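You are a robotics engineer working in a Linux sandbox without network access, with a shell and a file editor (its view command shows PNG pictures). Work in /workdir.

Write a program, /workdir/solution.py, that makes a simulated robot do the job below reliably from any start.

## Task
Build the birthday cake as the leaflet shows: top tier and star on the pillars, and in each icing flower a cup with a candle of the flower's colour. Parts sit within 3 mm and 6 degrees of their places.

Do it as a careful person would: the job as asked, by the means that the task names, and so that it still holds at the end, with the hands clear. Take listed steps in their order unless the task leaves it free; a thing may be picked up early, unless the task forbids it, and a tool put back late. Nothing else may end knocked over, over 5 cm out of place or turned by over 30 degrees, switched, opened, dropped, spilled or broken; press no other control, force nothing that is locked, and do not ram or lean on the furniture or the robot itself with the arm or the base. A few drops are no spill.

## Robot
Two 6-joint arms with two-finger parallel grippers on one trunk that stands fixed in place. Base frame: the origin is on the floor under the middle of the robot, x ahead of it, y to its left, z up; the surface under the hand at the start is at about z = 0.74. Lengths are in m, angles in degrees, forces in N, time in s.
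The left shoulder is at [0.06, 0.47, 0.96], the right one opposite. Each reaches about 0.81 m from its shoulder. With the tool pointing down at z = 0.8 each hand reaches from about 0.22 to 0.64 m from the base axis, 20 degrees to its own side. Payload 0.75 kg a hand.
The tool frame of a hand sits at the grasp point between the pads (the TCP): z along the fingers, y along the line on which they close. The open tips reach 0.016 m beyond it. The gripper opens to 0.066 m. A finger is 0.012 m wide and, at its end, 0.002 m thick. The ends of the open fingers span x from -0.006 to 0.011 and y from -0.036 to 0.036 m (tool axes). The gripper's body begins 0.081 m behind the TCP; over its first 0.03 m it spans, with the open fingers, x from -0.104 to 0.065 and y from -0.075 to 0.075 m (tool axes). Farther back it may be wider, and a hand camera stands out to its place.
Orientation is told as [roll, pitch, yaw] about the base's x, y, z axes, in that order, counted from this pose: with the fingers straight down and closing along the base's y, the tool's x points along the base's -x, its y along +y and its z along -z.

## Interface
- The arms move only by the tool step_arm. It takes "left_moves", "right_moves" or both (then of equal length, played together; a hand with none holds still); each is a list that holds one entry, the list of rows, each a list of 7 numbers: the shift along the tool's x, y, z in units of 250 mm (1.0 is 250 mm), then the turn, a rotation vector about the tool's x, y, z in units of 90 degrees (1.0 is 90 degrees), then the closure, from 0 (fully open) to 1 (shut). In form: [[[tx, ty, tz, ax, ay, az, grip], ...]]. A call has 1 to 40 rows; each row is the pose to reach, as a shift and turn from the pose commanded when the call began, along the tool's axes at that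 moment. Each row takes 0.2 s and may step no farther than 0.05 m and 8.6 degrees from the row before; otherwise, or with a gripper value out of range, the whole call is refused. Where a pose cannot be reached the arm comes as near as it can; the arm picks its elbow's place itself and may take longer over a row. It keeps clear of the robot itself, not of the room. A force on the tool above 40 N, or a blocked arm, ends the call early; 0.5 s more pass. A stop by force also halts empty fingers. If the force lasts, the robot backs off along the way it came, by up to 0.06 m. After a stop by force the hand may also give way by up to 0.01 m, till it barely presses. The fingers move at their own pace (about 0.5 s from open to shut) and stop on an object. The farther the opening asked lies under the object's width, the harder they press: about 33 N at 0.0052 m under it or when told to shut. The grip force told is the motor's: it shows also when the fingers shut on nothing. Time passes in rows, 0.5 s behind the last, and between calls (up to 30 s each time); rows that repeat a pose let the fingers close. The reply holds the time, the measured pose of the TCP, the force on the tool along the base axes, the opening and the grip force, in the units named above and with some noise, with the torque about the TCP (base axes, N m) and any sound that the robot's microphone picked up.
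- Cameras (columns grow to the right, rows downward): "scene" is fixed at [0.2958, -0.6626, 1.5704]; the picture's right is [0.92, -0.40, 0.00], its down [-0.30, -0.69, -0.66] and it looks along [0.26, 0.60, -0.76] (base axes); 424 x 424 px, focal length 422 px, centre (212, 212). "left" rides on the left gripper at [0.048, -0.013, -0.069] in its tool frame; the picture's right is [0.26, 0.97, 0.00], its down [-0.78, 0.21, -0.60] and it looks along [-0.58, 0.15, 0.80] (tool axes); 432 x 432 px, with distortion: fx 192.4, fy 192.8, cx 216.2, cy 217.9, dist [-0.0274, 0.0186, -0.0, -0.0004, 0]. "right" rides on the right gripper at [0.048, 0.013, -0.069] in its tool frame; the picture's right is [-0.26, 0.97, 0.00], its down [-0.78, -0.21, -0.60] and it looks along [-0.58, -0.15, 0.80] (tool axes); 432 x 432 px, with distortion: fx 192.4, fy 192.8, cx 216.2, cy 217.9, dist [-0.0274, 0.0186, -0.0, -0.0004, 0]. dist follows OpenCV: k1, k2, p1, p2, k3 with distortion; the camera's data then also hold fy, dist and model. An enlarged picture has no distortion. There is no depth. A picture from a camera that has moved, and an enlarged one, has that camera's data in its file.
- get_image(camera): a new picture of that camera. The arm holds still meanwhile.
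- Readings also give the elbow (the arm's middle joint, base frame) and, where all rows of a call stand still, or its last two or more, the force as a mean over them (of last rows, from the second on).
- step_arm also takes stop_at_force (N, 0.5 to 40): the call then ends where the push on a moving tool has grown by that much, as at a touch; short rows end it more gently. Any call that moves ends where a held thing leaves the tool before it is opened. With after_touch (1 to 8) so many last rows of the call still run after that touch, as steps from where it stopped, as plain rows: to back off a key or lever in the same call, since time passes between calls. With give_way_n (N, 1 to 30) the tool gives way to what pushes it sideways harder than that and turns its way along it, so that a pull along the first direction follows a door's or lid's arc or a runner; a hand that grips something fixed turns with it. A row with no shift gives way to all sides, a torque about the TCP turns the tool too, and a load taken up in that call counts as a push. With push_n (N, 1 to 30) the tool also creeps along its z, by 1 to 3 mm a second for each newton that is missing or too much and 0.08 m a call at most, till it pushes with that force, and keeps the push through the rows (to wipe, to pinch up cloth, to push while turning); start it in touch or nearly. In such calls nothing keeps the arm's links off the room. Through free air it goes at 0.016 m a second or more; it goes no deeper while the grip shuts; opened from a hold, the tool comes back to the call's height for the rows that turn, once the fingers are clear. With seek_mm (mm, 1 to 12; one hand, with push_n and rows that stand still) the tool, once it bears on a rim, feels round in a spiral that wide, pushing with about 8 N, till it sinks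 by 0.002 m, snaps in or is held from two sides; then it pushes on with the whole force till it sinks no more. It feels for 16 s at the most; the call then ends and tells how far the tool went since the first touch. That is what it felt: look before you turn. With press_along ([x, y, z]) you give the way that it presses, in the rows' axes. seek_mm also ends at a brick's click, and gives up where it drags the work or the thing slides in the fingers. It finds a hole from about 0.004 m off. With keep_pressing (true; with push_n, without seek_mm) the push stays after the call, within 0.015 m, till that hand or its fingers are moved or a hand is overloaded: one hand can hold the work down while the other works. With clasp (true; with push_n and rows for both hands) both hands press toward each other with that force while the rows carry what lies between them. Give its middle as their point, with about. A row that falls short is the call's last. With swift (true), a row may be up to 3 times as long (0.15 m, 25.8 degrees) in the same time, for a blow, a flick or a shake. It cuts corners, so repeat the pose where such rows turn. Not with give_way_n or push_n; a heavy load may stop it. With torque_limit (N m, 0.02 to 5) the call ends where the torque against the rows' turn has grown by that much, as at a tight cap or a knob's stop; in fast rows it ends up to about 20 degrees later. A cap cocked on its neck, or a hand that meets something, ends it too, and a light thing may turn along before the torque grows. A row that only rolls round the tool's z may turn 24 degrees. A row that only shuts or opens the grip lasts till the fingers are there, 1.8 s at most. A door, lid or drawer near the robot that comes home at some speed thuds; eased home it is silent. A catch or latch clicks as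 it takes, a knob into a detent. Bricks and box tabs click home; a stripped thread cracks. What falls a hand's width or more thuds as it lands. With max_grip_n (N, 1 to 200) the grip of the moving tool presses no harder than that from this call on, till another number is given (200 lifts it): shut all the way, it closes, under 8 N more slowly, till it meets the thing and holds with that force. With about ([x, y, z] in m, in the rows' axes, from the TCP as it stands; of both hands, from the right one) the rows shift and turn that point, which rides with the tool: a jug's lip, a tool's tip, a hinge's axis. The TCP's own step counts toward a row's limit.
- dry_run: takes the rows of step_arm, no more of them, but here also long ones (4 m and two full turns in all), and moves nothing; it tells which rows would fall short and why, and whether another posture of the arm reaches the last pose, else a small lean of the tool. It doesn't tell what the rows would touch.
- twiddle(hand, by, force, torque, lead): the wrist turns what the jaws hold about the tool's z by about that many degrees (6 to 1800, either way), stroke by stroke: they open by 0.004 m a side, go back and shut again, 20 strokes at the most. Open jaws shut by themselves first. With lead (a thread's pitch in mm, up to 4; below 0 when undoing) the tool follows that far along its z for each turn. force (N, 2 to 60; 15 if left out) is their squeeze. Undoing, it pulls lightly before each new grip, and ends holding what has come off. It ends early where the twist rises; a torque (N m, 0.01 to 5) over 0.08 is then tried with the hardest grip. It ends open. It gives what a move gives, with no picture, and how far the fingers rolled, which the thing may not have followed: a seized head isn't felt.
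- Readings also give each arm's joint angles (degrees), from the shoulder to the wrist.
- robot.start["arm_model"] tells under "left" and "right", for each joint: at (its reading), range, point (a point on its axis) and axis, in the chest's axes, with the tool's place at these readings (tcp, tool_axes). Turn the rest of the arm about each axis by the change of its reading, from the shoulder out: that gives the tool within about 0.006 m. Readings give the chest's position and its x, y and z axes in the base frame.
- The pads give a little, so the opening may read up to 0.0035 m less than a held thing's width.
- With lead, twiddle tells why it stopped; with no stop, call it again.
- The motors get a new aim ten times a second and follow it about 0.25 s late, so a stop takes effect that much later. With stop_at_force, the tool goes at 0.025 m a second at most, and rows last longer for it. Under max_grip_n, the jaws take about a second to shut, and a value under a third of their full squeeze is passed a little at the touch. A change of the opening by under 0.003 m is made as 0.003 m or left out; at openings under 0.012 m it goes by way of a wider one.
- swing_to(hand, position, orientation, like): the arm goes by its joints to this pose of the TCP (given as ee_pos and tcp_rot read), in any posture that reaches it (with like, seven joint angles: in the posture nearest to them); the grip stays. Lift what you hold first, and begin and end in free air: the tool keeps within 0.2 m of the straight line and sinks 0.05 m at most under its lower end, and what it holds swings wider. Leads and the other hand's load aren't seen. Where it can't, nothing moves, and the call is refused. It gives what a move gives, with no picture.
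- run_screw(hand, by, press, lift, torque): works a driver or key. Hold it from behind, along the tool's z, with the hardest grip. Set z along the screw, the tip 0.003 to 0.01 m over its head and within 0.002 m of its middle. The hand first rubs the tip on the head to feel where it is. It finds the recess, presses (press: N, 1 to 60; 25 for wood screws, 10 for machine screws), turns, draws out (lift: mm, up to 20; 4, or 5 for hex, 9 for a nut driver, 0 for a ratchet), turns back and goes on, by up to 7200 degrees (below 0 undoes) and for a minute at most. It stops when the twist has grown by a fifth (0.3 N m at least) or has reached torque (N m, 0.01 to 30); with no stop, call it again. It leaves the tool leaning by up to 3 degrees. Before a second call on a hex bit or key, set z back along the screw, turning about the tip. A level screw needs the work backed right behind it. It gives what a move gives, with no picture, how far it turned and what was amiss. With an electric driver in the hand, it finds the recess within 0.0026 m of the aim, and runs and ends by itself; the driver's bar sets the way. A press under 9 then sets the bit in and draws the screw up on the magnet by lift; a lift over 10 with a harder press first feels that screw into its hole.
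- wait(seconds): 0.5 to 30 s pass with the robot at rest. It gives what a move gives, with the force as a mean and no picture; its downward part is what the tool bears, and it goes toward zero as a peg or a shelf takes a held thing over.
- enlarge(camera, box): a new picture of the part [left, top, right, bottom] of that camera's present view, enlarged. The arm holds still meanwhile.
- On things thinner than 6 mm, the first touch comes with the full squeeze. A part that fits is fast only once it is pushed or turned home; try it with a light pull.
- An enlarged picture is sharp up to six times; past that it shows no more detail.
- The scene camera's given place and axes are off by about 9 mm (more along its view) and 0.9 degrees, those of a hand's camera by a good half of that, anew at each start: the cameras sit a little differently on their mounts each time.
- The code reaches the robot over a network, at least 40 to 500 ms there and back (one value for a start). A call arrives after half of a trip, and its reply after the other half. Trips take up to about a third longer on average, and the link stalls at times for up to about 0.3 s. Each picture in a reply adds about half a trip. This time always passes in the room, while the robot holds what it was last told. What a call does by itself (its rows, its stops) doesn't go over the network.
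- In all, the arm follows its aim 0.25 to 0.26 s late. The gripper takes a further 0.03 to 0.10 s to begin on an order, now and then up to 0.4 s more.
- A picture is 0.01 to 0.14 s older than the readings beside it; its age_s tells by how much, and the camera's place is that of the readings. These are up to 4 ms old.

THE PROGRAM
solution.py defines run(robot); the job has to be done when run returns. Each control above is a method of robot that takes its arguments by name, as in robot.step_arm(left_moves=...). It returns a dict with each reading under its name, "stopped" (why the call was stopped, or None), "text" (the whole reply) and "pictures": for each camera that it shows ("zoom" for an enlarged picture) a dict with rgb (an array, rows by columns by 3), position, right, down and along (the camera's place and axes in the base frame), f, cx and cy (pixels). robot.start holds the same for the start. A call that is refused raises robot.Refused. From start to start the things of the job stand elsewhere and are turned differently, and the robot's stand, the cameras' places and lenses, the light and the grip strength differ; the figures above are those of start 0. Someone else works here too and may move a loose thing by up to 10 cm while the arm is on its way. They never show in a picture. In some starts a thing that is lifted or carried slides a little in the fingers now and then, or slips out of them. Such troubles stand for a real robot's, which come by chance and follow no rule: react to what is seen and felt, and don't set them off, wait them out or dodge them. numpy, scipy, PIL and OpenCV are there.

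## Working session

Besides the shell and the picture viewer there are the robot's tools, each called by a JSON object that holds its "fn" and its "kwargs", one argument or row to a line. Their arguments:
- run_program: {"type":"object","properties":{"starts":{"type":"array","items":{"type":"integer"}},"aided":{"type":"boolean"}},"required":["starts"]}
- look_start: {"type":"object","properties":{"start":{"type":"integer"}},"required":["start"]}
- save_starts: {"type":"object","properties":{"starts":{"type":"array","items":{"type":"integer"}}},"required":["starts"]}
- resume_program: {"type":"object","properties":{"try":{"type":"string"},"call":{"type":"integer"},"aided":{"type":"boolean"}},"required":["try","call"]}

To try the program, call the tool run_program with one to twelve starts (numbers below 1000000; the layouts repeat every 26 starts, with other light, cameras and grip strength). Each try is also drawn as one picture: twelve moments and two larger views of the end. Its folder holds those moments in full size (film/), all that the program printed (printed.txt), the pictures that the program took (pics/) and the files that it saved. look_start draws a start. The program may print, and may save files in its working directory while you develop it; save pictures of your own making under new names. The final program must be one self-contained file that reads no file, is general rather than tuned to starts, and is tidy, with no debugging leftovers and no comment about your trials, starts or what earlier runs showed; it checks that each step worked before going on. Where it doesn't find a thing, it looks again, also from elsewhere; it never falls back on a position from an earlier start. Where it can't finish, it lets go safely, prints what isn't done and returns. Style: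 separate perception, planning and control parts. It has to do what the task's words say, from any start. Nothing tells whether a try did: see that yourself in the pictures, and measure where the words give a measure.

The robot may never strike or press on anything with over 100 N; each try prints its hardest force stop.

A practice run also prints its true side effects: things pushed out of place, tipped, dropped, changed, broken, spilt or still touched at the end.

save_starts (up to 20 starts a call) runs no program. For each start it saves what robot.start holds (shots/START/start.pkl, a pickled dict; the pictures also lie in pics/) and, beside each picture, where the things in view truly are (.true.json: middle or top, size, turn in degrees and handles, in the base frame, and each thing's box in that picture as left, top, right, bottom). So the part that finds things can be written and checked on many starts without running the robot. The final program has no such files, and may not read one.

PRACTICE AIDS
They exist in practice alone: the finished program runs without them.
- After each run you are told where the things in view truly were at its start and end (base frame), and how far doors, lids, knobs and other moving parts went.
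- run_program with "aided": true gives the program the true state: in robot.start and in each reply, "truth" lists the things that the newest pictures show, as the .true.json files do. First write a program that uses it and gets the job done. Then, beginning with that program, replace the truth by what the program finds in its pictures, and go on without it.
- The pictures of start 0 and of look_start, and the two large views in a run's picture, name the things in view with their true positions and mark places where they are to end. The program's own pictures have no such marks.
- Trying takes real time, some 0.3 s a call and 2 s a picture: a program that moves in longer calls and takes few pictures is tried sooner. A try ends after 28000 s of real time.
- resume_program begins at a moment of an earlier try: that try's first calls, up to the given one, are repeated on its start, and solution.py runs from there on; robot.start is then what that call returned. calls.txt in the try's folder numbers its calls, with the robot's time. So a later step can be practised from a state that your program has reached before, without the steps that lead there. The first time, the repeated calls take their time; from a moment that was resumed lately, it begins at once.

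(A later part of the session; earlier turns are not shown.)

```bash
cd /workdir; cat src/h_*.py; cat src/j_*.py
```

```text
# ======================================================================================
# Control: the arms with their soft, sticking joints, and their cameras
# ======================================================================================

GIVE = np.array([2.0, 1.7, 1.2, 3.9, 2.3, 0.0]) * DEG    # of each joint to a push on the cake, per metre of lever


class Lost(Trouble):
    """A part is not where it was, in the fingers or on the table."""

    def __init__(self, part, message):
        super().__init__(f"a {part.name} {message}")
        self.part = part


class Arm:
    """What is known of one arm: its readings, what it was last told, and what it holds."""

    def __init__(self, hand, readings):
        self.hand, self.kinematics = hand, Kinematics(hand)
        self.home = np.array([-10 if hand == "left" else 10, -15, 92, 0, 88, 0]) * DEG
        self.q, self.closure, self.squeeze = None, 0.0, 200
        self.load, self.hold = None, None    # a held part, and its pose in the tool frame
        self.grip = None                     # how it is held
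        self.camera_offsets = []             # of the camera's told place from the readings
        self.lens = readings["pictures"][hand]
        self.update(readings)
        self.guess_command()

    def update(self, readings):
        told = Rotation.from_euler("xyz", readings[f"{self.hand}_tcp_rot"], degrees=True).as_matrix()
        tool = make_pose(told, readings[f"{self.hand}_ee_pos"]) @ TOOL_DOWN
        self.q = self.kinematics.read(readings[f"{self.hand}_joint angles"], tool)
        self.opening = readings[f"{self.hand}_opening"]

    def guess_command(self):
        """After a stop the command is not known exactly; the next journey sets it anew."""
        self.command = self.kinematics.nominal(self.q - self.kinematics.friction(self.q).mean(0))
        self.sure, self.band_errors = False, np.zeros((2, 6))

    @property
    def tool(self):
        return self.kinematics.tool(self.q)

    @property
    def eye(self):
        return apply(self.tool, self.kinematics.eye()[:3, 3])

    @property
    def aim(self):
        return self.kinematics.nominal_joints(self.command)

    @property
    def held_down(self):
        """How far the tool is below where friction alone could keep it."""
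        free = self.aim + np.clip(self.q - self.aim, *self.kinematics.friction(self.q))
        return (self.kinematics.tool(free) - self.tool)[2, 3]

    def levers(self, point):
        """How a point of the tool moves with each joint (rows)."""
        places = apply(self.kinematics.tool(self.q + np.vstack([np.zeros(6), np.eye(6) * 1e-4])), point)
        return (places[1:] - places[0]) / 1e-4

    def postures(self, tools):
        """Joint readings for tool poses, even a little outside the working ranges."""
        q = self.kinematics.nominal_joints(inverse(self.kinematics.base()) @ np.array(tools))
        if np.isnan(q).any():
            raise Trouble(f"the {self.hand} arm cannot reach so far")
        return q - self.kinematics.errors[:6]

    def band(self, q):
        return [edge + error for edge, error in zip(self.kinematics.friction(q), self.band_errors)]

    def learn_band(self, moved):
        """A joint that has just moved rests at the trailing edge of its friction band."""
        off, (low, high) = self.q - self.aim, self.band(self.q)
        trailing = [(moved > 0.08 * DEG) & (2 * off < low + high), (moved < -0.08 * DEG) & (2 * off > low + high)]
        trust = np.where([off < low, off > high], 0.8, 0.4 * np.array(trailing))
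        self.band_errors = np.clip(self.band_errors + trust * (off - [low, high]), -1.5 * DEG, 1.5 * DEG)
        if np.abs(moved).max() > 8 * DEG:
            self.band_errors *= 0.3

    def aims_for(self, postures):
        """Aims that draw the joints through the postures in spite of weight and friction."""
        postures = np.vstack([self.q, postures])
        low, high = self.band(postures)
        shares = [np.clip((self.q - self.aim - low[0]) / (high[0] - low[0]), 0, 1)]
        for step in np.diff(postures, axis=0):
            shares.append(np.clip(shares[-1] - step / (0.1 * DEG), 0, 1))
        return (postures - low - np.array(shares) * (high - low))[1:]

    def command_for(self, point, goal):
        """The command, shifted but not turned, that brings a point of the tool towards a goal."""
        probes = np.vstack([np.zeros(3), np.eye(3) * MM])
        aims = self.kinematics.nominal_joints(shift(probes) @ self.command)
        by_shift, by_joint, way = (aims[1:] - aims[0]).T / MM, self.levers(point).T, goal - apply(self.tool, point)
        off, (low, high), step = self.q - aims[0], self.band(self.q), np.zeros(3)
        for _ in range(30):
            pulled = off - by_shift @ step
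            moved = np.clip(pulled, np.minimum(low, off), np.maximum(high, off)) - pulled
            step += 0.6 * (way - by_joint @ moved)
        if not np.isfinite(step).all():
            raise Trouble(f"the {self.hand} arm is at the end of its reach")
        return shift(step) @ self.command

    def true_camera(self, told):
        """The true pose of the camera for the pose that a picture is told with."""
        return self.kinematics.tool(self.joints_at(told)) @ self.kinematics.eye()

    def joints_at(self, told):
        offset = np.median(self.camera_offsets, axis=0)
        return self.kinematics.nominal_joints(shift(-offset) @ told @ inverse(self.kinematics.mount))


def told_pose(picture):
    axes = np.array([picture["right"], picture["down"], picture["along"]]).T
    return make_pose(Rotation.from_matrix(axes).as_matrix(), picture["position"])


class Rig:
    """Moves the arms and takes their pictures."""

    def __init__(self, robot):
        self.robot = robot
        self.arms = [Arm(hand, robot.start) for hand in HANDS]
        self.moves = 0

    def other(self, arm):
        return self.arms[arm is self.arms[0]]

    def call(self, name, **arguments):
        try:
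            reply = getattr(self.robot, name)(**arguments)
        except self.robot.Refused as refusal:
            raise Trouble(f"{name} was refused: {refusal}") from None
        if "left_ee_pos" in reply:
            self.moves += 1
            for arm in self.arms:
                arm.update(reply)
                if arm.load:
                    arm.load.pose = arm.tool @ arm.hold
        return reply

    def play(self, commands, **options):
        """Sends rows of commanded poses, given for one arm or, equally many, for both."""
        for first in range(0, len(next(iter(commands.values()))), 40):
            moves, before = {}, {arm: arm.q for arm in commands}
            for arm, poses in commands.items():
                poses = np.array(poses[first:first + 40])
                steps = difference(inverse(arm.command) @ poses, np.eye(4)) / np.repeat([0.25, np.pi / 2], 3)
                moves[f"{arm.hand}_moves"] = [np.c_[steps, [arm.closure] * len(steps)].tolist()]
            reply = self.call("step_arm", **moves, **options)
            for arm, poses in commands.items():
                arm.command = poses[first:first + 40][-1]
                arm.learn_band(arm.q - before[arm])
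                if reply["stopped"]:
                    arm.guess_command()
            for arm in self.arms:
                if arm.load and not arm.grip.is_met_at(arm.opening, 0.3):
                    part, arm.load = arm.load, None
                    raise Lost(part, "slipped out of the fingers")
            if reply["stopped"]:
                raise Trouble(f"the arm was stopped: {reply['stopped']}")

    def rows(self, arm, postures, pace):
        """Commanded poses that lead through the postures at a pace (metres a row)."""
        aims = np.vstack([arm.aim, arm.aims_for(postures)])
        aims = np.vstack([np.linspace(a, b, 4, endpoint=False) for a, b in zip(aims, aims[1:])] + [aims[-1]])
        poses = arm.kinematics.nominal(aims)
        steps = difference(poses[1:], poses[:-1])
        effort = np.max([length(steps[:, :3]) / pace, length(steps[:, 3:]) / (8 * DEG),
                         np.abs(np.diff(aims, axis=0)).max(1) / (12 * DEG)], axis=0)
        effort = np.r_[0, np.cumsum(effort + 1e-9)]
        at = np.linspace(0, effort[-1], int(effort[-1]) + 2)[1:]
        return list(arm.kinematics.nominal(np.stack([np.interp(at, effort, a) for a in aims.T], -1)))

    def travel(self, arm, waypoints):
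        """Goes through free air, evenly by the joints from each posture to the next."""
        self.resume(arm)
        for goal in waypoints:
            self.play({arm: self.rows(arm, np.linspace(arm.q, goal, 12)[1:], 0.045)})

    def resume(self, arm):
        """Makes the command known again by naming a pose where the arm stands."""
        if not arm.sure:
            aim = arm.q - arm.kinematics.friction(arm.q).mean(0)
            pose = arm.kinematics.nominal(aim)
            angles = Rotation.from_matrix((pose @ TOOL_DOWN)[:3, :3]).as_euler("xyz", degrees=True)
            self.call("swing_to", hand=arm.hand, position=pose[:3, 3].tolist(), orientation=angles.tolist(),
                      like=np.insert(np.degrees(aim * arm.kinematics.signs), 2, 0).tolist())
            arm.command, arm.sure = pose, True

    def line(self, arm, goal, pace=0.012):
        """Moves the tool straight to a pose."""
        start = arm.tool
        way = difference(goal, start)
        shares = np.linspace(0, 1, int(length(way[:3]) / 0.004) + 3)[1:]
        self.play({arm: self.rows(arm, arm.postures([nudged(start, way * s) for s in shares]), pace)})

    def lift(self, arm, height, pace=0.012):
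        self.line(arm, shift(height * Z) @ arm.tool, pace)

    def draw_out(self, arm, height):
        """Lifts a held part, at first by short steps; returns False, with the part set back, if it sticks."""
        start = arm.tool
        for step in np.array([2, 3, 4, 4, 4]) * MM:
            self.line(arm, shift(((arm.tool - start)[2, 3] + step) * Z) @ start, 0.008)
            LOG('   up', difference(arm.tool, start)[:3] / MM, float(arm.held_down / MM))
            if arm.held_down > 8 * MM:
                self.ease(arm, start)
                return False
        self.line(arm, shift(height * Z) @ start, 0.008)
        return True

    def ease(self, arm, goal):
        """Moves the tool to a pose nearby, and no longer presses or pulls."""
        arm.band_errors = np.zeros((2, 6))
        self.line(arm, goal)

    def shove(self, arm, point, touch, way):
        """Pushes the cake along a level way from the tool pose of the touch; returns how far it went.

        The joints are braced for the push. It ends early where the point of the tool rises or is held up.
        """
        ahead, gone, lag = unit(way), 0.0, 0.0
        self.line(arm, touch)
        for count in range(40):
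            if count < 2:
                arm.band_errors -= GIVE / 2 * (arm.levers(point) @ ahead)
            step, before = min(6 * MM, length(way) - gone), gone
            self.line(arm, shift((gone + step) * ahead) @ touch)
            off = apply(arm.tool, point) - apply(touch, point)
            gone = off @ ahead
            lag = max(0.0, lag + step - 1.3 * (gone - before))
            LOG('   shove', (off - gone * ahead) / MM, float(gone / MM), float(lag / MM))
            if gone > length(way) - 2 * MM or off[2] > 4 * MM or lag > 0.02:
                break
        return gone

    def creep(self, arm, point, goal, step):
        """One fine step of a point of the tool, steering sideways for a goal; returns where it is then."""
        here = apply(arm.tool, point)
        aside = goal - here - (goal - here) @ unit(step) * unit(step)
        way = arm.command_for(point, here + step + 0.6 * aside)[:3, 3] - arm.command[:3, 3]
        count = int(length(way) / 0.006) + 1
        self.play({arm: [shift(way * (n + 1) / count) @ arm.command for n in range(count)]})
        return apply(arm.tool, point)

    def feed(self, arm, point, goal, stride, ahead=-Z):
        """Feeds a point of the tool ahead to a goal, steering sideways; returns the way that is left.

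        The joints never turn back. A tool that falls behind is bearing on something, and ends it.
        """
        left, lag = (goal - apply(arm.tool, point)) @ ahead, 0.0
        for _ in range(40):
            if left < 0.6 * MM or lag > 4 * MM:
                break
            step, before = min(left, np.clip(left / 2, 2 * MM, stride)), left
            here = self.creep(arm, point, goal, step * ahead)
            left = (goal - here) @ ahead
            lag = max(0.0, lag + step - 1.3 * (before - left))
            LOG('   down', (here - goal) / MM, lag / MM)
        return left

    def approach(self, arm, point, goal, ahead=-Z):
        """Comes up to a tool pose along a direction; returns the way that is left."""
        way = (goal - arm.tool)[:3, 3] @ ahead
        for gone in (0.007, 0.014):
            self.line(arm, shift((gone - way) * ahead) @ goal)
        return self.feed(arm, point, apply(goal, point), 0.01, ahead)

    def aim_at(self, arm, point, mouth):
        """Steers a point of the tool down to just over the mouth of a hole; returns whether it got there."""
        start = shift(mouth + 9 * MM * Z - apply(arm.tool, point)) @ arm.tool
        for _ in range(40):
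            off, turned = apply(arm.tool, point) - mouth, length(difference(arm.tool, start)[3:]) > 3 * DEG
            LOG('   centre', off / MM, *['T'] * int(turned))
            if off[2] < 3.2 * MM and length(off[:2]) < 0.8 * MM and not turned:
                return True
            if off[2] < 1.5 * MM or turned:
                self.line(arm, start)
            else:
                self.creep(arm, point, mouth, -Z * np.clip(0.4 * (off[2] - 2 * MM), 0.5 * MM, 2 * MM))
        return False

    def open(self, arm, opening):
        arm.load, arm.closure = None, float(np.clip(1 - opening / FULL_OPENING, 0, 1))
        self.play({arm: [arm.command] * 2})

    def shut(self, arm, squeeze=200):
        options = {"max_grip_n": squeeze} if squeeze != arm.squeeze else {}
        arm.closure, arm.squeeze = 1.0, squeeze
        self.play({arm: [arm.command] * 2}, **options)

    def picture(self, arm, target=None, radius=0.0):
        """A view from an arm's camera: the whole of it, or enlarged round a ball."""
        if target is None:
            picture = self.call("get_image", camera=arm.hand)["pictures"][arm.hand]
        else:
            whole = View(arm.lens, arm.tool @ arm.kinematics.eye())
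            pixels = whole.project(target + radius * np.vstack([whole.pose[:3, :2].T, -whole.pose[:3, :2].T]))
            half = np.clip(np.ptp(pixels, axis=0).max() / 2, 36, whole.size.min() / 2)
            middle = np.clip(pixels.mean(0), half, whole.size - half)
            box = np.rint(np.r_[middle - half, middle + half]).astype(int).tolist()
            picture = self.call("enlarge", camera=arm.hand, box=box)["pictures"]["zoom"]
        told = told_pose(picture)
        arm.camera_offsets.append(told[:3, 3] - (arm.kinematics.nominal(arm.q) @ arm.kinematics.mount)[:3, 3])
        hands = [thing for a in self.arms for thing in arm_things(a, a.q, a.opening)]
        view = View(picture, arm.true_camera(told), (arm.hand, self.moves), hands)
        view.told = told
        return view


# ======================================================================================
# The job: handling the parts and the cake
# ======================================================================================

class Handler:
    """Takes the parts, puts them in or lays them down, and pushes the cake."""

    def __init__(self, scout):
        self.scout, self.pilot, self.rig, self.world = scout, scout.pilot, scout.rig, scout.world

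    def take(self, transfer):
        """Takes a loose part, and lifts it."""
        rig, arm, part, grip = self.rig, transfer.arm, transfer.part, transfer.grip
        self.pilot.make_way(arm, part.centre)
        self.pilot.open(arm, grip.opening)
        self.pilot.hover(arm, on_its_rest(part) @ transfer.grasp, part.kind.rise)
        self.scout.confirm(arm, part)
        if not self.seize(transfer, part.pose, -Z, 7 * MM):
            self.let_go(arm, grip.opening, part.kind.rise)
            raise Lost(part, "could not be taken")
        self.world.loose.remove(part)
        if not rig.draw_out(arm, part.kind.rise):
            part.snags += 1
            self.world.loose.append(part)
            self.let_go(arm, grip.opening, part.kind.rise)
            raise Trouble(f"a {part.name} sticks in its hole")

    def seize(self, transfer, pose, ahead, leeway):
        """Brings the open fingers round a part at a pose and shuts them; returns whether they hold it.

        They may be held up short of it by a leeway.
        """
        arm, part, goal = transfer.arm, transfer.part, pose @ transfer.grasp
        left = self.rig.approach(arm, PADS, goal, ahead)
        if left > leeway:
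            LOG('blocked', part.name, difference(arm.tool, goal))
            return False
        if left > 2 * MM:
            LOG('eased', float(left / MM))
            self.rig.ease(arm, shift(-(left + 0.5 * MM) * ahead) @ goal)
        self.rig.shut(arm, part.kind.squeeze)
        LOG('gripped', part.name, difference(arm.tool, goal), arm.opening)
        if transfer.grip.is_met_at(arm.opening):
            within_pads = difference(inverse(arm.tool) @ goal, np.eye(4)) * [1, 0, 1, 0, 1, 0]
            arm.load, arm.grip, arm.hold = part, transfer.grip, twist(within_pads) @ inverse(transfer.grasp)
        return arm.load is part

    def hand_over(self, giving):
        """Passes the held part to the other hand, in the air."""
        rig, giver, part = self.rig, giving.arm, giving.part
        taking, pose = self.meet(giving)
        taker = taking.arm
        rig.open(taker, taking.grip.opening)
        taken = self.seize(taking, pose, (pose @ taking.grasp)[:3, 2], 4 * MM)
        leaving = giver if taken else taker
        rig.open(leaving, (giving if taken else taking).grip.opening)
        rig.line(leaving, leaving.tool @ STAND_OFF)
        self.pilot.go_home(leaving)
        if not taken:
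            raise Trouble(f"the {part.name} could not be handed over")

    def meet(self, giving):
        """Brings the empty hand before the part in the other one; returns how and where it is to take it."""
        giver, part, taking, taker = giving.arm, giving.part, giving.sequel, giving.sequel.arm
        self.pilot.go_home(taker)
        self.rig.open(taker, taking.grip.opening)
        self.pilot.hover(giver, giving.goal @ inverse(giver.hold), 0.0)
        for _ in range(3):
            self.pilot.hover(taker, part.pose @ taking.grasp @ STAND_OFF, 0.0)
            mismatch = self.scout.measure_offered(giver, taker)
            taking = easiest(self.rig.arms, self.world, lambda planner: planner.receiving(giving))
            change = difference(part.pose @ taking.grasp @ STAND_OFF, taker.tool)
            LOG('meet', change, float(taking.cost))
            if length(change[:3]) < 12 * MM and length(change[3:]) < 12 * DEG:
                return taking, shift(mismatch) @ part.pose
        raise Trouble(f"the hands could not be brought together at the {part.name}")

    def let_go(self, arm, opening, rise):
        self.rig.open(arm, opening)
        self.rig.lift(arm, rise)

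    def lay(self, transfer):
        """Lays the held part down, and sees where it has come to rest."""
        arm, part = transfer.arm, transfer.part
        tool = shift(1 * MM * Z) @ transfer.goal @ inverse(arm.hold)
        self.pilot.make_way(arm, tool[:3, 3])
        self.pilot.hover(arm, tool, part.kind.rise)
        self.rig.approach(arm, PADS, tool)
        LOG('laid', difference(arm.tool, tool))
        part.pose = shift((transfer.goal - part.pose)[2, 3] * Z) @ part.pose
        part.was_laid, arm.load = True, None
        self.world.loose.append(part)
        self.let_go(arm, arm.grip.opening, part.kind.rise)
        self.scout.confirm(arm, part)

    def put(self, transfer):
        """Puts the held part in its place, and sees that it sits."""
        arm, part, place = transfer.arm, transfer.part, transfer.place
        turned = self.align(transfer)
        if not self.insert(arm, place, turned):
            self.rig.line(arm, shift(part.kind.rise * Z) @ self.world.seat(place) @ turned @ inverse(arm.hold))
            raise Trouble(f"the {place} did not go in")
        part.pose, place.part = self.world.seat(place) @ turned, part
        self.let_go(arm, arm.grip.opening, part.kind.rise)
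        self.scout.check_seat(place)

    def align(self, transfer):
        """Brings the held part over its place, seen by both cameras; returns its turn in the place."""
        arm, part, place, rise = transfer.arm, transfer.part, transfer.place, transfer.part.kind.rise
        watcher, cake = self.rig.other(arm), self.world.cake
        for _ in range(3):
            turned = turn(Z, yaw_of(transfer.goal) - yaw_of(cake.pose))
            self.pilot.hover(arm, transfer.goal @ inverse(arm.hold), rise)
            self.scout.post_watcher(arm, place)
            self.scout.measure_held(arm, place)
            planned = self.world.seat(place) @ turned
            transfer = easiest(self.rig.arms, self.world, lambda planner: planner.onward(arm, [place], planned))
            change = difference(shift(rise * Z) @ transfer.goal, part.pose)
            clear = room(watcher, watcher.q, letting_go(arm, transfer.goal @ inverse(arm.hold))) > 0
            if clear and length(change[:3]) < 10 * MM and length(change[3:]) < 8 * DEG:
                return turn(Z, yaw_of(transfer.goal) - yaw_of(cake.pose))
        raise Trouble(f"the {part.name} could not be brought over its place")

    def insert(self, arm, place, turned):
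        """Feeds the held part down into its place; returns whether it went in."""
        rig, part, depth = self.rig, arm.load, place.kind.depth

        def over_seat(height):
            return shift(height * Z) @ self.world.seat(place) @ turned

        for gap in (0.013, 0.009):
            rig.line(arm, over_seat(depth + gap) @ inverse(arm.hold))
        self.scout.measure_held(arm, place, thorough=True)
        LOG('aligned', difference(part.pose, over_seat(depth + gap)))
        if lean_of(part.pose) > 4 * DEG:
            return False
        tip, point = part.kind.tip, apply(arm.hold, part.kind.tip)
        if not rig.aim_at(arm, point, apply(over_seat(depth), tip)):
            return False
        left = rig.feed(arm, point, apply(over_seat(-1 * MM), tip), 0.004) - 1 * MM
        LOG('in', left / MM, difference(part.pose, over_seat(0)))
        return left < 0.45 * depth

    def push(self, push):
        """Slides the cake by its foil."""
        rig, arm, ahead, cake = self.rig, push.arm, unit(push.way), self.world.cake
        back, gone = shift(-PUSH_GAP * ahead), 0.0
        self.pilot.go_home(rig.other(arm))
        rig.shut(arm)
        self.pilot.hover(arm, back @ push.tool, PUSH_RISE)
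        if rig.approach(arm, FINGERTIP, back @ push.tool) < 3 * MM:
            gone = rig.shove(arm, FINGERTIP, push.tool, push.way)
            self.world.move_cake(shift(ahead * max(0.0, gone - 2 * MM)) @ cake.pose)
            rig.ease(arm, back @ shift(gone * ahead + 2 * MM * Z) @ push.tool)
        rig.lift(arm, PUSH_RISE)
        if gone < min(0.015, length(push.way) / 2):
            raise Trouble("the cake could not be pushed")
```

```bash
cd /workdir; cat src/g_*.py
```

```text
# ======================================================================================
# Planning: how a part is taken and put, and how the cake is brought within reach
# ======================================================================================

def awkwardness(q):
    """A cost for postures in which the arm is hard to control."""
    return (np.maximum(0, 50 - q[..., 2] / DEG) ** 2 / 400 + np.maximum(0, 35 - q[..., 4] / DEG) ** 2 / 300
            + np.maximum(0, np.abs(q[..., 3]) / DEG - 80) / 60
            + np.maximum(0, np.abs(q[..., 5]) / DEG - 155) / 20)


class Stations:
    """Short paths of tool poses along which an arm might work, with their costs.

    Each pose of a path has its own obstacles. A cost is a lower bound until the room along
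    its path is checked; slack is taken off the safety margins.
    """

    def __init__(self, arm, paths, scenes, opening, slack=0.0):
        self.arm, self.paths, self.scenes, self.opening, self.slack = arm, paths, scenes, opening, slack
        self.q = np.full(paths.shape[:-2] + (6,), np.nan)
        downward = paths[..., 0, 2, 2] < 0.1
        self.q[downward] = arm.kinematics.joints(paths[downward])
        cost = awkwardness(self.q).mean(-1) + length(np.diff(self.q, axis=-2)).sum(-1)
        self.cost, self.checked = np.where(np.isnan(cost), np.inf, cost), np.zeros(cost.shape, bool)

    @classmethod
    def from_above(cls, arm, tools, obstacles, opening, rise, slack=0.0):
        paths = shift(np.outer([0, rise / 2, rise], Z)) @ tools[..., None, :, :]
        return cls(arm, paths, [obstacles] * 3, opening, slack)

    @classmethod
    def from_behind(cls, arm, tools, obstacles, opening, slack=0.0):
        return cls(arm, tools[..., None, :, :] @ np.array([np.eye(4), STAND_OFF]), [obstacles] * 2, opening, slack)

    def check(self, merit, count=40):
        """Checks the room at the unchecked stations of least finite merit."""
        merit = np.where(self.checked, np.inf, merit).ravel()
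        which = np.argsort(merit)[:min(count, np.isfinite(merit).sum())]
        self.checked.flat[which] = True
        q, least = self.q.reshape(self.cost.size, -1, 6)[which], np.full(len(which), 5 * MM)
        for level, stride in [(0, 11), (0, 1)] + [(level, 3) for level in range(1, q.shape[1])]:
            left = least >= -self.slack
            if left.any():
                spare = room(self.arm, q[left, level], self.scenes[level], self.opening, 5 * MM, stride)
                least[left] = np.minimum(least[left], spare)
        self.cost.flat[which] += np.where(least < -self.slack, np.inf, (1 - least / (5 * MM)) ** 2)

    def best(self, limit=np.inf, extra=0.0):
        """Index of the cheapest station with room, or None if it costs more than a limit."""
        while (merit := self.cost + extra).min() < limit:
            index = np.unravel_index(merit.argmin(), merit.shape)
            if self.checked[index]:
                return index
            self.check(np.where(merit < limit, merit, np.inf))
        return None

    def assortment(self, limit):
        """The indices of the cheapest station with room in every third row, as far as it is under a limit."""
        rows = np.arange(0, len(self.cost), 3)
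        wanted = np.isin(np.arange(len(self.cost)), rows)[:, None] & (self.cost < limit)
        self.check(np.where(wanted, self.cost, np.inf), wanted.sum())
        return [(row, self.cost[row].argmin()) for row in rows if self.cost[row].min() < limit]


def cheapest(first, second, limit, symmetry=0):
    """The pair of stations in one row that costs least, under a limit: its cost and indices, or None.

    With a symmetry, only columns that lie an equal part of a whole turn apart go together.
    """
    def mates(costs):
        if not symmetry:
            return costs.min(1, keepdims=True)
        return np.tile(costs.reshape(len(costs), symmetry, -1).min(1), symmetry)

    while (total := first.cost + mates(second.cost)).min() < limit:
        one = np.unravel_index(total.argmin(), total.shape)
        alone = np.full(total.shape, np.inf)
        alone[one] = 0
        other = np.unravel_index((second.cost + mates(alone)).argmin(), second.cost.shape)
        if first.checked[one] and second.checked[other]:
            return total[one], one, other
        for own, partner in ((first, second), (second, first)):
            merit = own.cost + mates(partner.cost)
            if not own.checked.flat[merit.argmin()]:
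                own.check(np.where(merit < limit, merit, np.inf))
    return None


class Transfer:
    """How an arm takes a part (a grip, and the tool in the part's frame) and where it goes.

    It goes to a place on the cake, or is passed on at the goal by a sequel of the other arm,
    which may have places to put it in. With neither, it is laid at the goal to be taken anew.
    """

    def __init__(self, arm, part, grip, grasp, goal=None, place=None, cost=0.0):
        self.arm, self.part, self.grip, self.grasp = arm, part, grip, grasp
        self.goal, self.place, self.cost = goal, place, cost
        self.sequel, self.places_ahead = None, []


class Push:
    """One straight push on the cake's foil with shut fingers: the tool at the touch, and the way."""

    def __init__(self, arm, tool, way):
        self.arm, self.tool, self.way = arm, tool, way


def steepest(poses, grasps):
    """For each row of grasps and each pose of a part, the tool pose that is most upright."""
    columns = np.einsum("pi,rsi->rps", poses[:, 2, :3], grasps[..., :3, 2]).argmin(-1)
    return poses @ np.take_along_axis(grasps, columns[..., None, None], 1)


def on_its_rest(part):
    """A part's pose, lifted onto the surface under it where it was measured a little too low."""
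    sunk = np.array([TABLE_Z, BOARD_TOP, CAKE_TOP]) - apply(part.pose, part.shape.corners)[:, 2].min()
    return shift(Z * sunk[sunk < 3 * MM].max(initial=0.0)) @ part.pose


def laying_poses(world, part):
    """Poses in which a part may be laid on a free spot of a board, or of the table between the arms."""
    kind = part.kind
    x, y = combinations([-0.05, 0.0, 0.05], [-0.09, -0.045, 0.0, 0.045, 0.09])
    spots = [apply(board.pose, np.c_[x, y, 0 * x]) for board in world.named("board")]
    x, y = combinations(np.arange(0.26, 0.43, 0.04), np.arange(-0.12, 0.13, 0.04))
    on_table = np.c_[x, y, 0 * x + TABLE_Z]
    spots.append(on_table[clearance(world.named("board", "cake", "leaflet"), on_table, 0.1) > kind.shape.radius + 0.015])
    spots, others = np.vstack(spots), [thing for thing in world.loose if thing is not part]
    spots = spots[clearance(others, spots + 0.01 * Z, 0.1) > kind.shape.radius + 0.015]
    lying = shift(-apply(kind.stances[0], kind.shape.centre) * [1, 1, 0]) @ kind.stances[0]
    yaws = [-15, 0, 15, 165, 180, 195] if kind.rolls else range(0, 360, 20)    # not towards the table's edge
    return (shift(spots)[:, None] @ turn(Z, np.radians(yaws)) @ lying).reshape(-1, 4, 4)


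GRAZE = shift(2 * MM * Z)                 # the fingertips may graze the surface that a part rests on
STAND_OFF = shift(-0.035 * Z)             # in a hand-over, a hand comes and goes along its fingers
FINGERTIP = np.array([PAD_X, 0, 16 * MM])
PUSH_GAP, PUSH_RISE = 0.01, 0.03          # the fingers come down and go up this far from the foil
WITHIN_REACH = np.array([0.41, -0.02])    # where the cake's flowers are easiest for the two arms


class Planner:
    """Chooses the next move for the world as it stands, under a limit of cost.

    Slack is taken off the safety margins; to reach a cornered part, a leeway is too.
    """

    def __init__(self, arms, world, limit, slack=0.0, leeway=0.0):
        self.arms, self.world, self.limit, self.slack, self.leeway = arms, world, limit, slack, leeway
        self.taking, self.putting = functools.cache(self.taking), functools.cache(self.putting)

    def next_move(self, places):
        """A transfer or a push that helps to fill one of the places, or None."""
        parts = sorted(self.world.parts_for(places[0]), key=lambda part: -self.nearness(part))
        return (self.direct(places, parts) or first_answer(self.handover(places, part) for part in parts)
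                or self.roundabout(places, parts) or self.push(WITHIN_REACH, 0.06) or self.clear_cake())

    def wary(self, stations):
        """The stations, made dearer where they are like poses at which something has failed."""
        for failed in self.world.failures:
            near = length(stations.paths[..., :3, 3] - failed[:3, 3]) < 12 * MM
            near[near] = (stations.paths[near][:, :3, :3] * failed[:3, :3]).sum((1, 2)) > 1 + 2 * np.cos(20 * DEG)
            stations.cost += 0.6 * near.any(-1)
        return stations

    # ---- Transfers

    def taking(self, arm, part, grip):
        stations = Stations.from_above(arm, GRAZE @ on_its_rest(part) @ grip.grasps, self.world.around([part]),
                                       grip.opening, part.kind.rise, self.slack + self.leeway)
        stations.cost += grip.cost
        return self.wary(stations)

    def putting(self, arm, place, grip):
        return Stations.from_above(arm, self.world.cake.pose @ place.local @ grip.grasps, self.world.around(),
                                   grip.opening, place.kind.rise, self.slack - 1.5 * MM)

    def nearness(self, part):
        """A bonus for a part that lies in the way of the cake."""
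        here = self.world.cake.pose[:2, 3]
        return 0.8 * (length(part.centre[:2] - np.linspace(here, WITHIN_REACH, 5)).min() < FOIL_RADIUS + 0.06)

    @staticmethod
    def remoteness(arm, goal, place):
        """A bonus for the far pillars, to which the near ones would bar the way."""
        return 25 * (place.name == "pillar") * length(goal[:3, 3] - arm.kinematics.shoulder)

    def direct(self, places, parts):
        """The best transfer of one of the parts to one of the places, or None."""
        best, bound = None, np.inf
        for arm, part, place in itertools.product(self.arms, parts, places):
            goal = self.world.cake.pose @ place.local
            bias = -self.nearness(part) - self.remoteness(arm, goal, place)
            for grip in part.kind.grips:
                taking = self.taking(arm, part, grip)
                limit = min(self.limit, bound - bias)
                found = taking.cost.min() < limit and cheapest(
                    taking, self.putting(arm, place, grip), limit, part.kind.symmetry)
                if found:
                    cost, one, other = found
                    turned = goal @ turn(Z, grip.sides[other[1]] - grip.sides[one[1]])
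                    best, bound = Transfer(arm, part, grip, grip.grasps[one], turned, place, cost), cost + bias
        return best

    def holds(self, arm, part):
        """The ways in which an arm holds a part, or can take it just to pass it on."""
        if arm.load is part:
            yield Transfer(arm, part, arm.grip, inverse(arm.hold))
        for grip in part.kind.other_grips if part in self.world.loose else ():
            taking = self.taking(arm, part, grip)
            for index in taking.assortment(self.limit):
                yield Transfer(arm, part, grip, grip.grasps[index], cost=taking.cost[index])

    def receptions(self, arm, kind, places):
        """For each grip, rows of its grasps by which an arm could put a part in, if any, and their costs."""
        for grip in kind.grips:
            costs = np.where(np.arange(len(grip.grasps)) % 3 | len(places), np.inf, grip.cost)
            for putting in (self.putting(arm, place, grip) for place in places):
                for index in putting.assortment(self.limit):
                    costs[index[0]] = min(costs[index[0]], putting.cost[index] + grip.cost)
            if np.isfinite(costs).any():
                yield grip, grip.grasps[np.isfinite(costs)], costs[np.isfinite(costs), None]

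    def handover(self, places, part):
        """A good way to pass a part through the air to an arm that can put it in one of the places, or None.

        Without places, any grasp of the other arm will do.
        """
        offers = []
        for giver, taker in itertools.permutations(self.arms):
            for grip, grasps, costs in self.receptions(taker, part.kind, places):
                for offer in self.holds(giver, part):
                    fingers = hand_things(offer.grasp, offer.grip.opening)
                    spare = hand_room(grasps[:, ::3], fingers, grip.opening, 6 * MM, 3)
                    total = costs + np.where(spare > 2 * MM, (1 - spare / (6 * MM)) ** 2, np.inf)
                    best = np.unravel_index(total.argmin(), total.shape)
                    offer.cost += total[best]
                    offer.sequel, offer.places_ahead = Transfer(taker, part, grip, grasps[:, ::3][best]), places
                    offers.append(offer)
        offers = sorted((offer for offer in offers if offer.cost < self.limit), key=lambda offer: offer.cost)
        return first_answer(self.meeting(offer) for offer in offers[:12])

    def meeting(self, giving):
        """The transfer with a goal in the air at which both arms are at ease and have room, or None."""
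        taking, obstacles = giving.sequel, self.world.around([giving.part])
        x, y, z, heading, tilt, spin = combinations(
            (0.34, 0.42, 0.5), (-0.06, 0.0, 0.06), (0.96, 1.03), np.arange(-150, 151, 25) * DEG,
            np.arange(25, 86, 15) * DEG, np.arange(0, 360, 20) * DEG)
        poses = shift(np.c_[x, y, z]) @ tool_attitude(heading, tilt, spin) @ inverse(giving.grasp)
        poses = poses[clearance(obstacles, np.c_[x, y, z], 0.08) > 0.07]
        give, take = (Stations.from_behind(own.arm, poses[:, None] @ own.grasp, obstacles, own.grip.opening, -4 * MM)
                      for own in (giving, taking))
        for stations in (give, take):
            self.wary(stations).cost += (1 + stations.paths[..., 0, 2, 2]) ** 2 / 2
        for _ in range(8):
            if not (found := cheapest(give, take, self.limit)):
                return None
            index = found[1]
            giver = arm_things(giving.arm, give.q[index][0], giving.grip.width)
            if room(taking.arm, take.q[index], giver, taking.grip.opening).min() > 1.5 * MM:
                giving.goal = poses[index[0]]
                return giving
            give.cost[index] = np.inf
        return None

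    def receiving(self, giving):
        """The best way for an arm to take a part from the other hand, with little turning, or None."""
        giver, taker, part, offers = giving.arm, giving.sequel.arm, giving.part, []
        obstacles = (self.world.around() + arm_things(giver, giver.q, giver.opening)
                     + hand_things(giver.tool, giver.grip.opening))
        for grip, grasps, costs in self.receptions(taker, part.kind, giving.places_ahead):
            stations = Stations.from_behind(taker, part.pose @ grasps, obstacles, grip.opening, self.slack)
            stations.cost += costs + 5 * np.nan_to_num(travel_time(stations.q[..., -1, :], taker.q))
            if index := stations.best(self.limit + 1):
                offers.append(Transfer(taker, part, grip, grasps[index], cost=stations.cost[index]))
        return min(offers, key=lambda offer: offer.cost, default=None)

    def roundabout(self, places, parts):
        """A way to lay one of the parts where an arm can take it and put it in, or None."""
        arms = sorted(self.arms, key=lambda arm: length(arm.kinematics.shoulder - parts[0].centre))
        return first_answer(self.relay(part, arm, grip, row) for arm in arms if not parts[0].kind.rolls
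                            for grip, row in self.wishes(arm, places) for part in parts)

    def wishes(self, arm, places):
        """Grips, each with a row of its grasps, by which an arm could put in a part that it finds laid down."""
        kind = places[0].kind
        for place, grip in itertools.product(places, kind.grips[::-1]):
            lean = lean_of(TOOL_DOWN @ steepest(kind.stances[0][None], grip.grasps))
            extra = np.where(lean < 47 * DEG, 0.5 * lean, np.inf)
            if index := self.putting(arm, place, grip).best(self.limit / 2, extra):
                yield grip, index[0]

    def relay(self, part, taker=None, wanted=None, row=None):
        """The best way to lay a part elsewhere: for an arm to take it by a wanted grip, if one is given."""
        kind, obstacles, best, limit = part.kind, self.world.around([part]), None, self.limit + 1.5
        grips = [(arm, grip) for arm in self.arms for grip in kind.grips + kind.other_grips
                 if self.taking(arm, part, grip).best(self.limit)]
        if not grips:
            return None
        poses = laying_poses(self.world, part)
        if taker:
            tools = steepest(poses, wanted.grasps[[row]])[0]
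            afterwards = Stations.from_above(taker, GRAZE @ tools, obstacles, wanted.opening, kind.rise, self.slack)
            givers = np.min([length(poses[:, :3, 3] - arm.kinematics.shoulder) for arm, _ in grips], axis=0)
            afterwards.check(afterwards.cost + np.maximum(0, givers - 0.6) * 10, 200)
            costs = np.where(afterwards.checked, afterwards.cost, np.inf)
        else:
            costs = np.where(poses[:, 2, 3] > BOARD_TOP - 2 * MM, 0.0, np.inf)
        poses, costs = poses[costs < self.limit / 2], costs[costs < self.limit / 2]
        for arm, grip in grips if len(poses) else ():
            tools = steepest(poses, grip.grasps)
            laying = Stations.from_above(arm, GRAZE @ GRAZE @ tools, obstacles, grip.opening, kind.rise)
            laying.cost += costs
            if found := cheapest(self.taking(arm, part, grip), laying, limit):
                limit, one, other = found
                goal = tools[other] @ inverse(grip.grasps[one])
                best = Transfer(arm, part, grip, grip.grasps[one], goal, None, limit)
        return best

    def onward(self, arm, places, planned=None):
        """The best way on for a held part: to one of the places, with little turning of the hand."""
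        part, offers = arm.load, []
        for place in places:
            seat, symmetry = self.world.seat(place), part.kind.symmetry
            turns = SIDES[::len(SIDES) // symmetry] if symmetry else SIDES
            first = 0 if symmetry else yaw_of(part.pose if planned is None else planned) - yaw_of(seat)
            goals = seat @ turn(Z, first + turns)
            stations = Stations.from_above(arm, goals @ inverse(arm.hold), self.world.around(),
                                           arm.grip.opening, part.kind.rise, self.slack)
            away = np.nan_to_num(travel_time(stations.q[:, -1], arm.q))
            if index := self.wary(stations).best(self.limit, 4 * np.minimum(away, 0.1) + 0.3 * away):
                offers.append(Transfer(arm, part, arm.grip, None, goals[index], place, stations.cost[index]))
        return min(offers, key=lambda offer: offer.cost - self.remoteness(arm, offer.goal, offer.place), default=None)

    def setting_down(self, arm):
        """The best way to lay a held part down anywhere: as it rests, or else with the hand upright."""
        part, poses = arm.load, laying_poses(self.world, arm.load)
        grasps = turn(Z, SIDES[::18] if part.name == "star" else SIDES) @ inverse(arm.hold)
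        upright = shift(poses[:, :3, 3]) @ tool_attitude(yaw_of(poses), 0.0)
        fingers = apply(np.array(finger_poses(np.eye(4), arm.grip.opening)), FINGER.corners)
        carried = np.vstack([apply(arm.hold, part.shape.corners), *fingers])
        surfaces = apply(poses, part.shape.corners)[..., 2].min(1)
        for tools in (steepest(poses, grasps[None])[0], upright):
            tools = shift(np.outer(surfaces - apply(tools, carried)[..., 2].min(1), Z)) @ tools
            stations = Stations.from_above(arm, GRAZE @ tools, self.world.around(),
                                           arm.grip.opening, part.kind.rise, self.slack)
            if index := self.wary(stations).best(self.limit):
                return Transfer(arm, part, arm.grip, None, tools[index] @ arm.hold, None, stations.cost[index])
        return None

    def clear_cake(self):
        """A transfer that takes a part out of the cake's way, or None."""
        return first_answer(self.relay(part) for part in self.world.loose
                     if self.nearness(part) and part.centre[2] < BOARD_TOP and not part.was_laid)

    # ---- Pushes

    def push(self, target, longest):
        """The push that brings the cake nearest to a point, or None."""
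        here, others = self.world.cake.pose[:3, 3] * [1, 1, 0], self.world.fixtures + self.world.loose
        distances = np.arange(0, longest + MM, 0.01)
        ways = apply(turn(Z, np.arange(0, 360, 10) * DEG), np.outer(distances, X))
        rims = (here + ways)[:, :, None] + circle(FOIL_RADIUS, (TABLE_Z + 6 * MM) * Z)
        spare = clearance(others, rims).min(2)
        if not self.slack:    # leave room for the fingers to push it away from a board again
            spare = np.minimum(spare, clearance(self.world.named("board"), rims, 0.06).min(2) - 0.03)
        free = np.minimum.accumulate(spare >= np.minimum(spare[:, :1] - 0.5 * MM, 4 * MM + 0.1 * distances), 1)
        gains = free * (length(target[:2] - here[:2]) - length(target[:2] - (here + ways)[..., :2]))
        for heading in np.argsort(-gains.max(1))[:(gains.max(1) > 4 * MM).sum()]:
            way = ways[heading, gains[heading].argmax()]
            offers = [(stations.cost[index], Push(stations.arm, stations.paths[index][0], way))
                      for stations in (self.pushing(arm, way) for arm in self.arms if not arm.load)
                      if (index := stations.best(self.limit))]
            if offers:
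                return min(offers, key=lambda offer: offer[0])[1]
        return None

    def pushing(self, arm, way):
        """Stations at which the shut fingertips push the cake's foil along a way."""
        cake, ahead = self.world.cake.pose, unit(way)
        veer, tilt, spin = combinations(
            np.arange(-75, 76, 15) * DEG, np.arange(25, 61, 5) * DEG, np.arange(4) * 90 * DEG)
        touch = cake[:3, 3] * [1, 1, 0] - ahead * (FOIL_RADIUS + 2 * MM) + (TABLE_Z + 6 * MM) * Z
        tools = shift(touch) @ tool_attitude(bearing(way) + veer, tilt, spin) @ shift(-FINGERTIP)
        back, up, none = -PUSH_GAP * ahead, PUSH_RISE * Z, np.zeros(3)
        offsets, scenes = [], []
        for moved, aside in ((none, none), (way / 2, none), (way, none), (none, back), (none, back + up), (way, back + up)):
            offsets.append(moved + aside)
            scenes.append([Thing("icing", ICING, thing.pose) if thing.name == "cake" and not aside.any() else thing
                           for thing in self.world.around(cake=shift(moved) @ cake)])
        stations = Stations(arm, shift(np.array(offsets)) @ tools[:, None], scenes, 1 * MM)
        stations.cost = np.nan_to_num(awkwardness(stations.q).max(-1), nan=np.inf, posinf=np.inf) + 0.2 * veer ** 2
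        return self.wary(stations)


def easiest(arms, world, question):
    """The first answer to a question from planners that put up with more and more."""
    for patience in ((2.2,), (3.5, 1.5 * MM), (7.0, 3.5 * MM), (11.0, 3.5 * MM, 3 * MM)):
        if answer := question(Planner(arms, world, *patience)):
            return answer
    raise Trouble("no move was found that has room")
```

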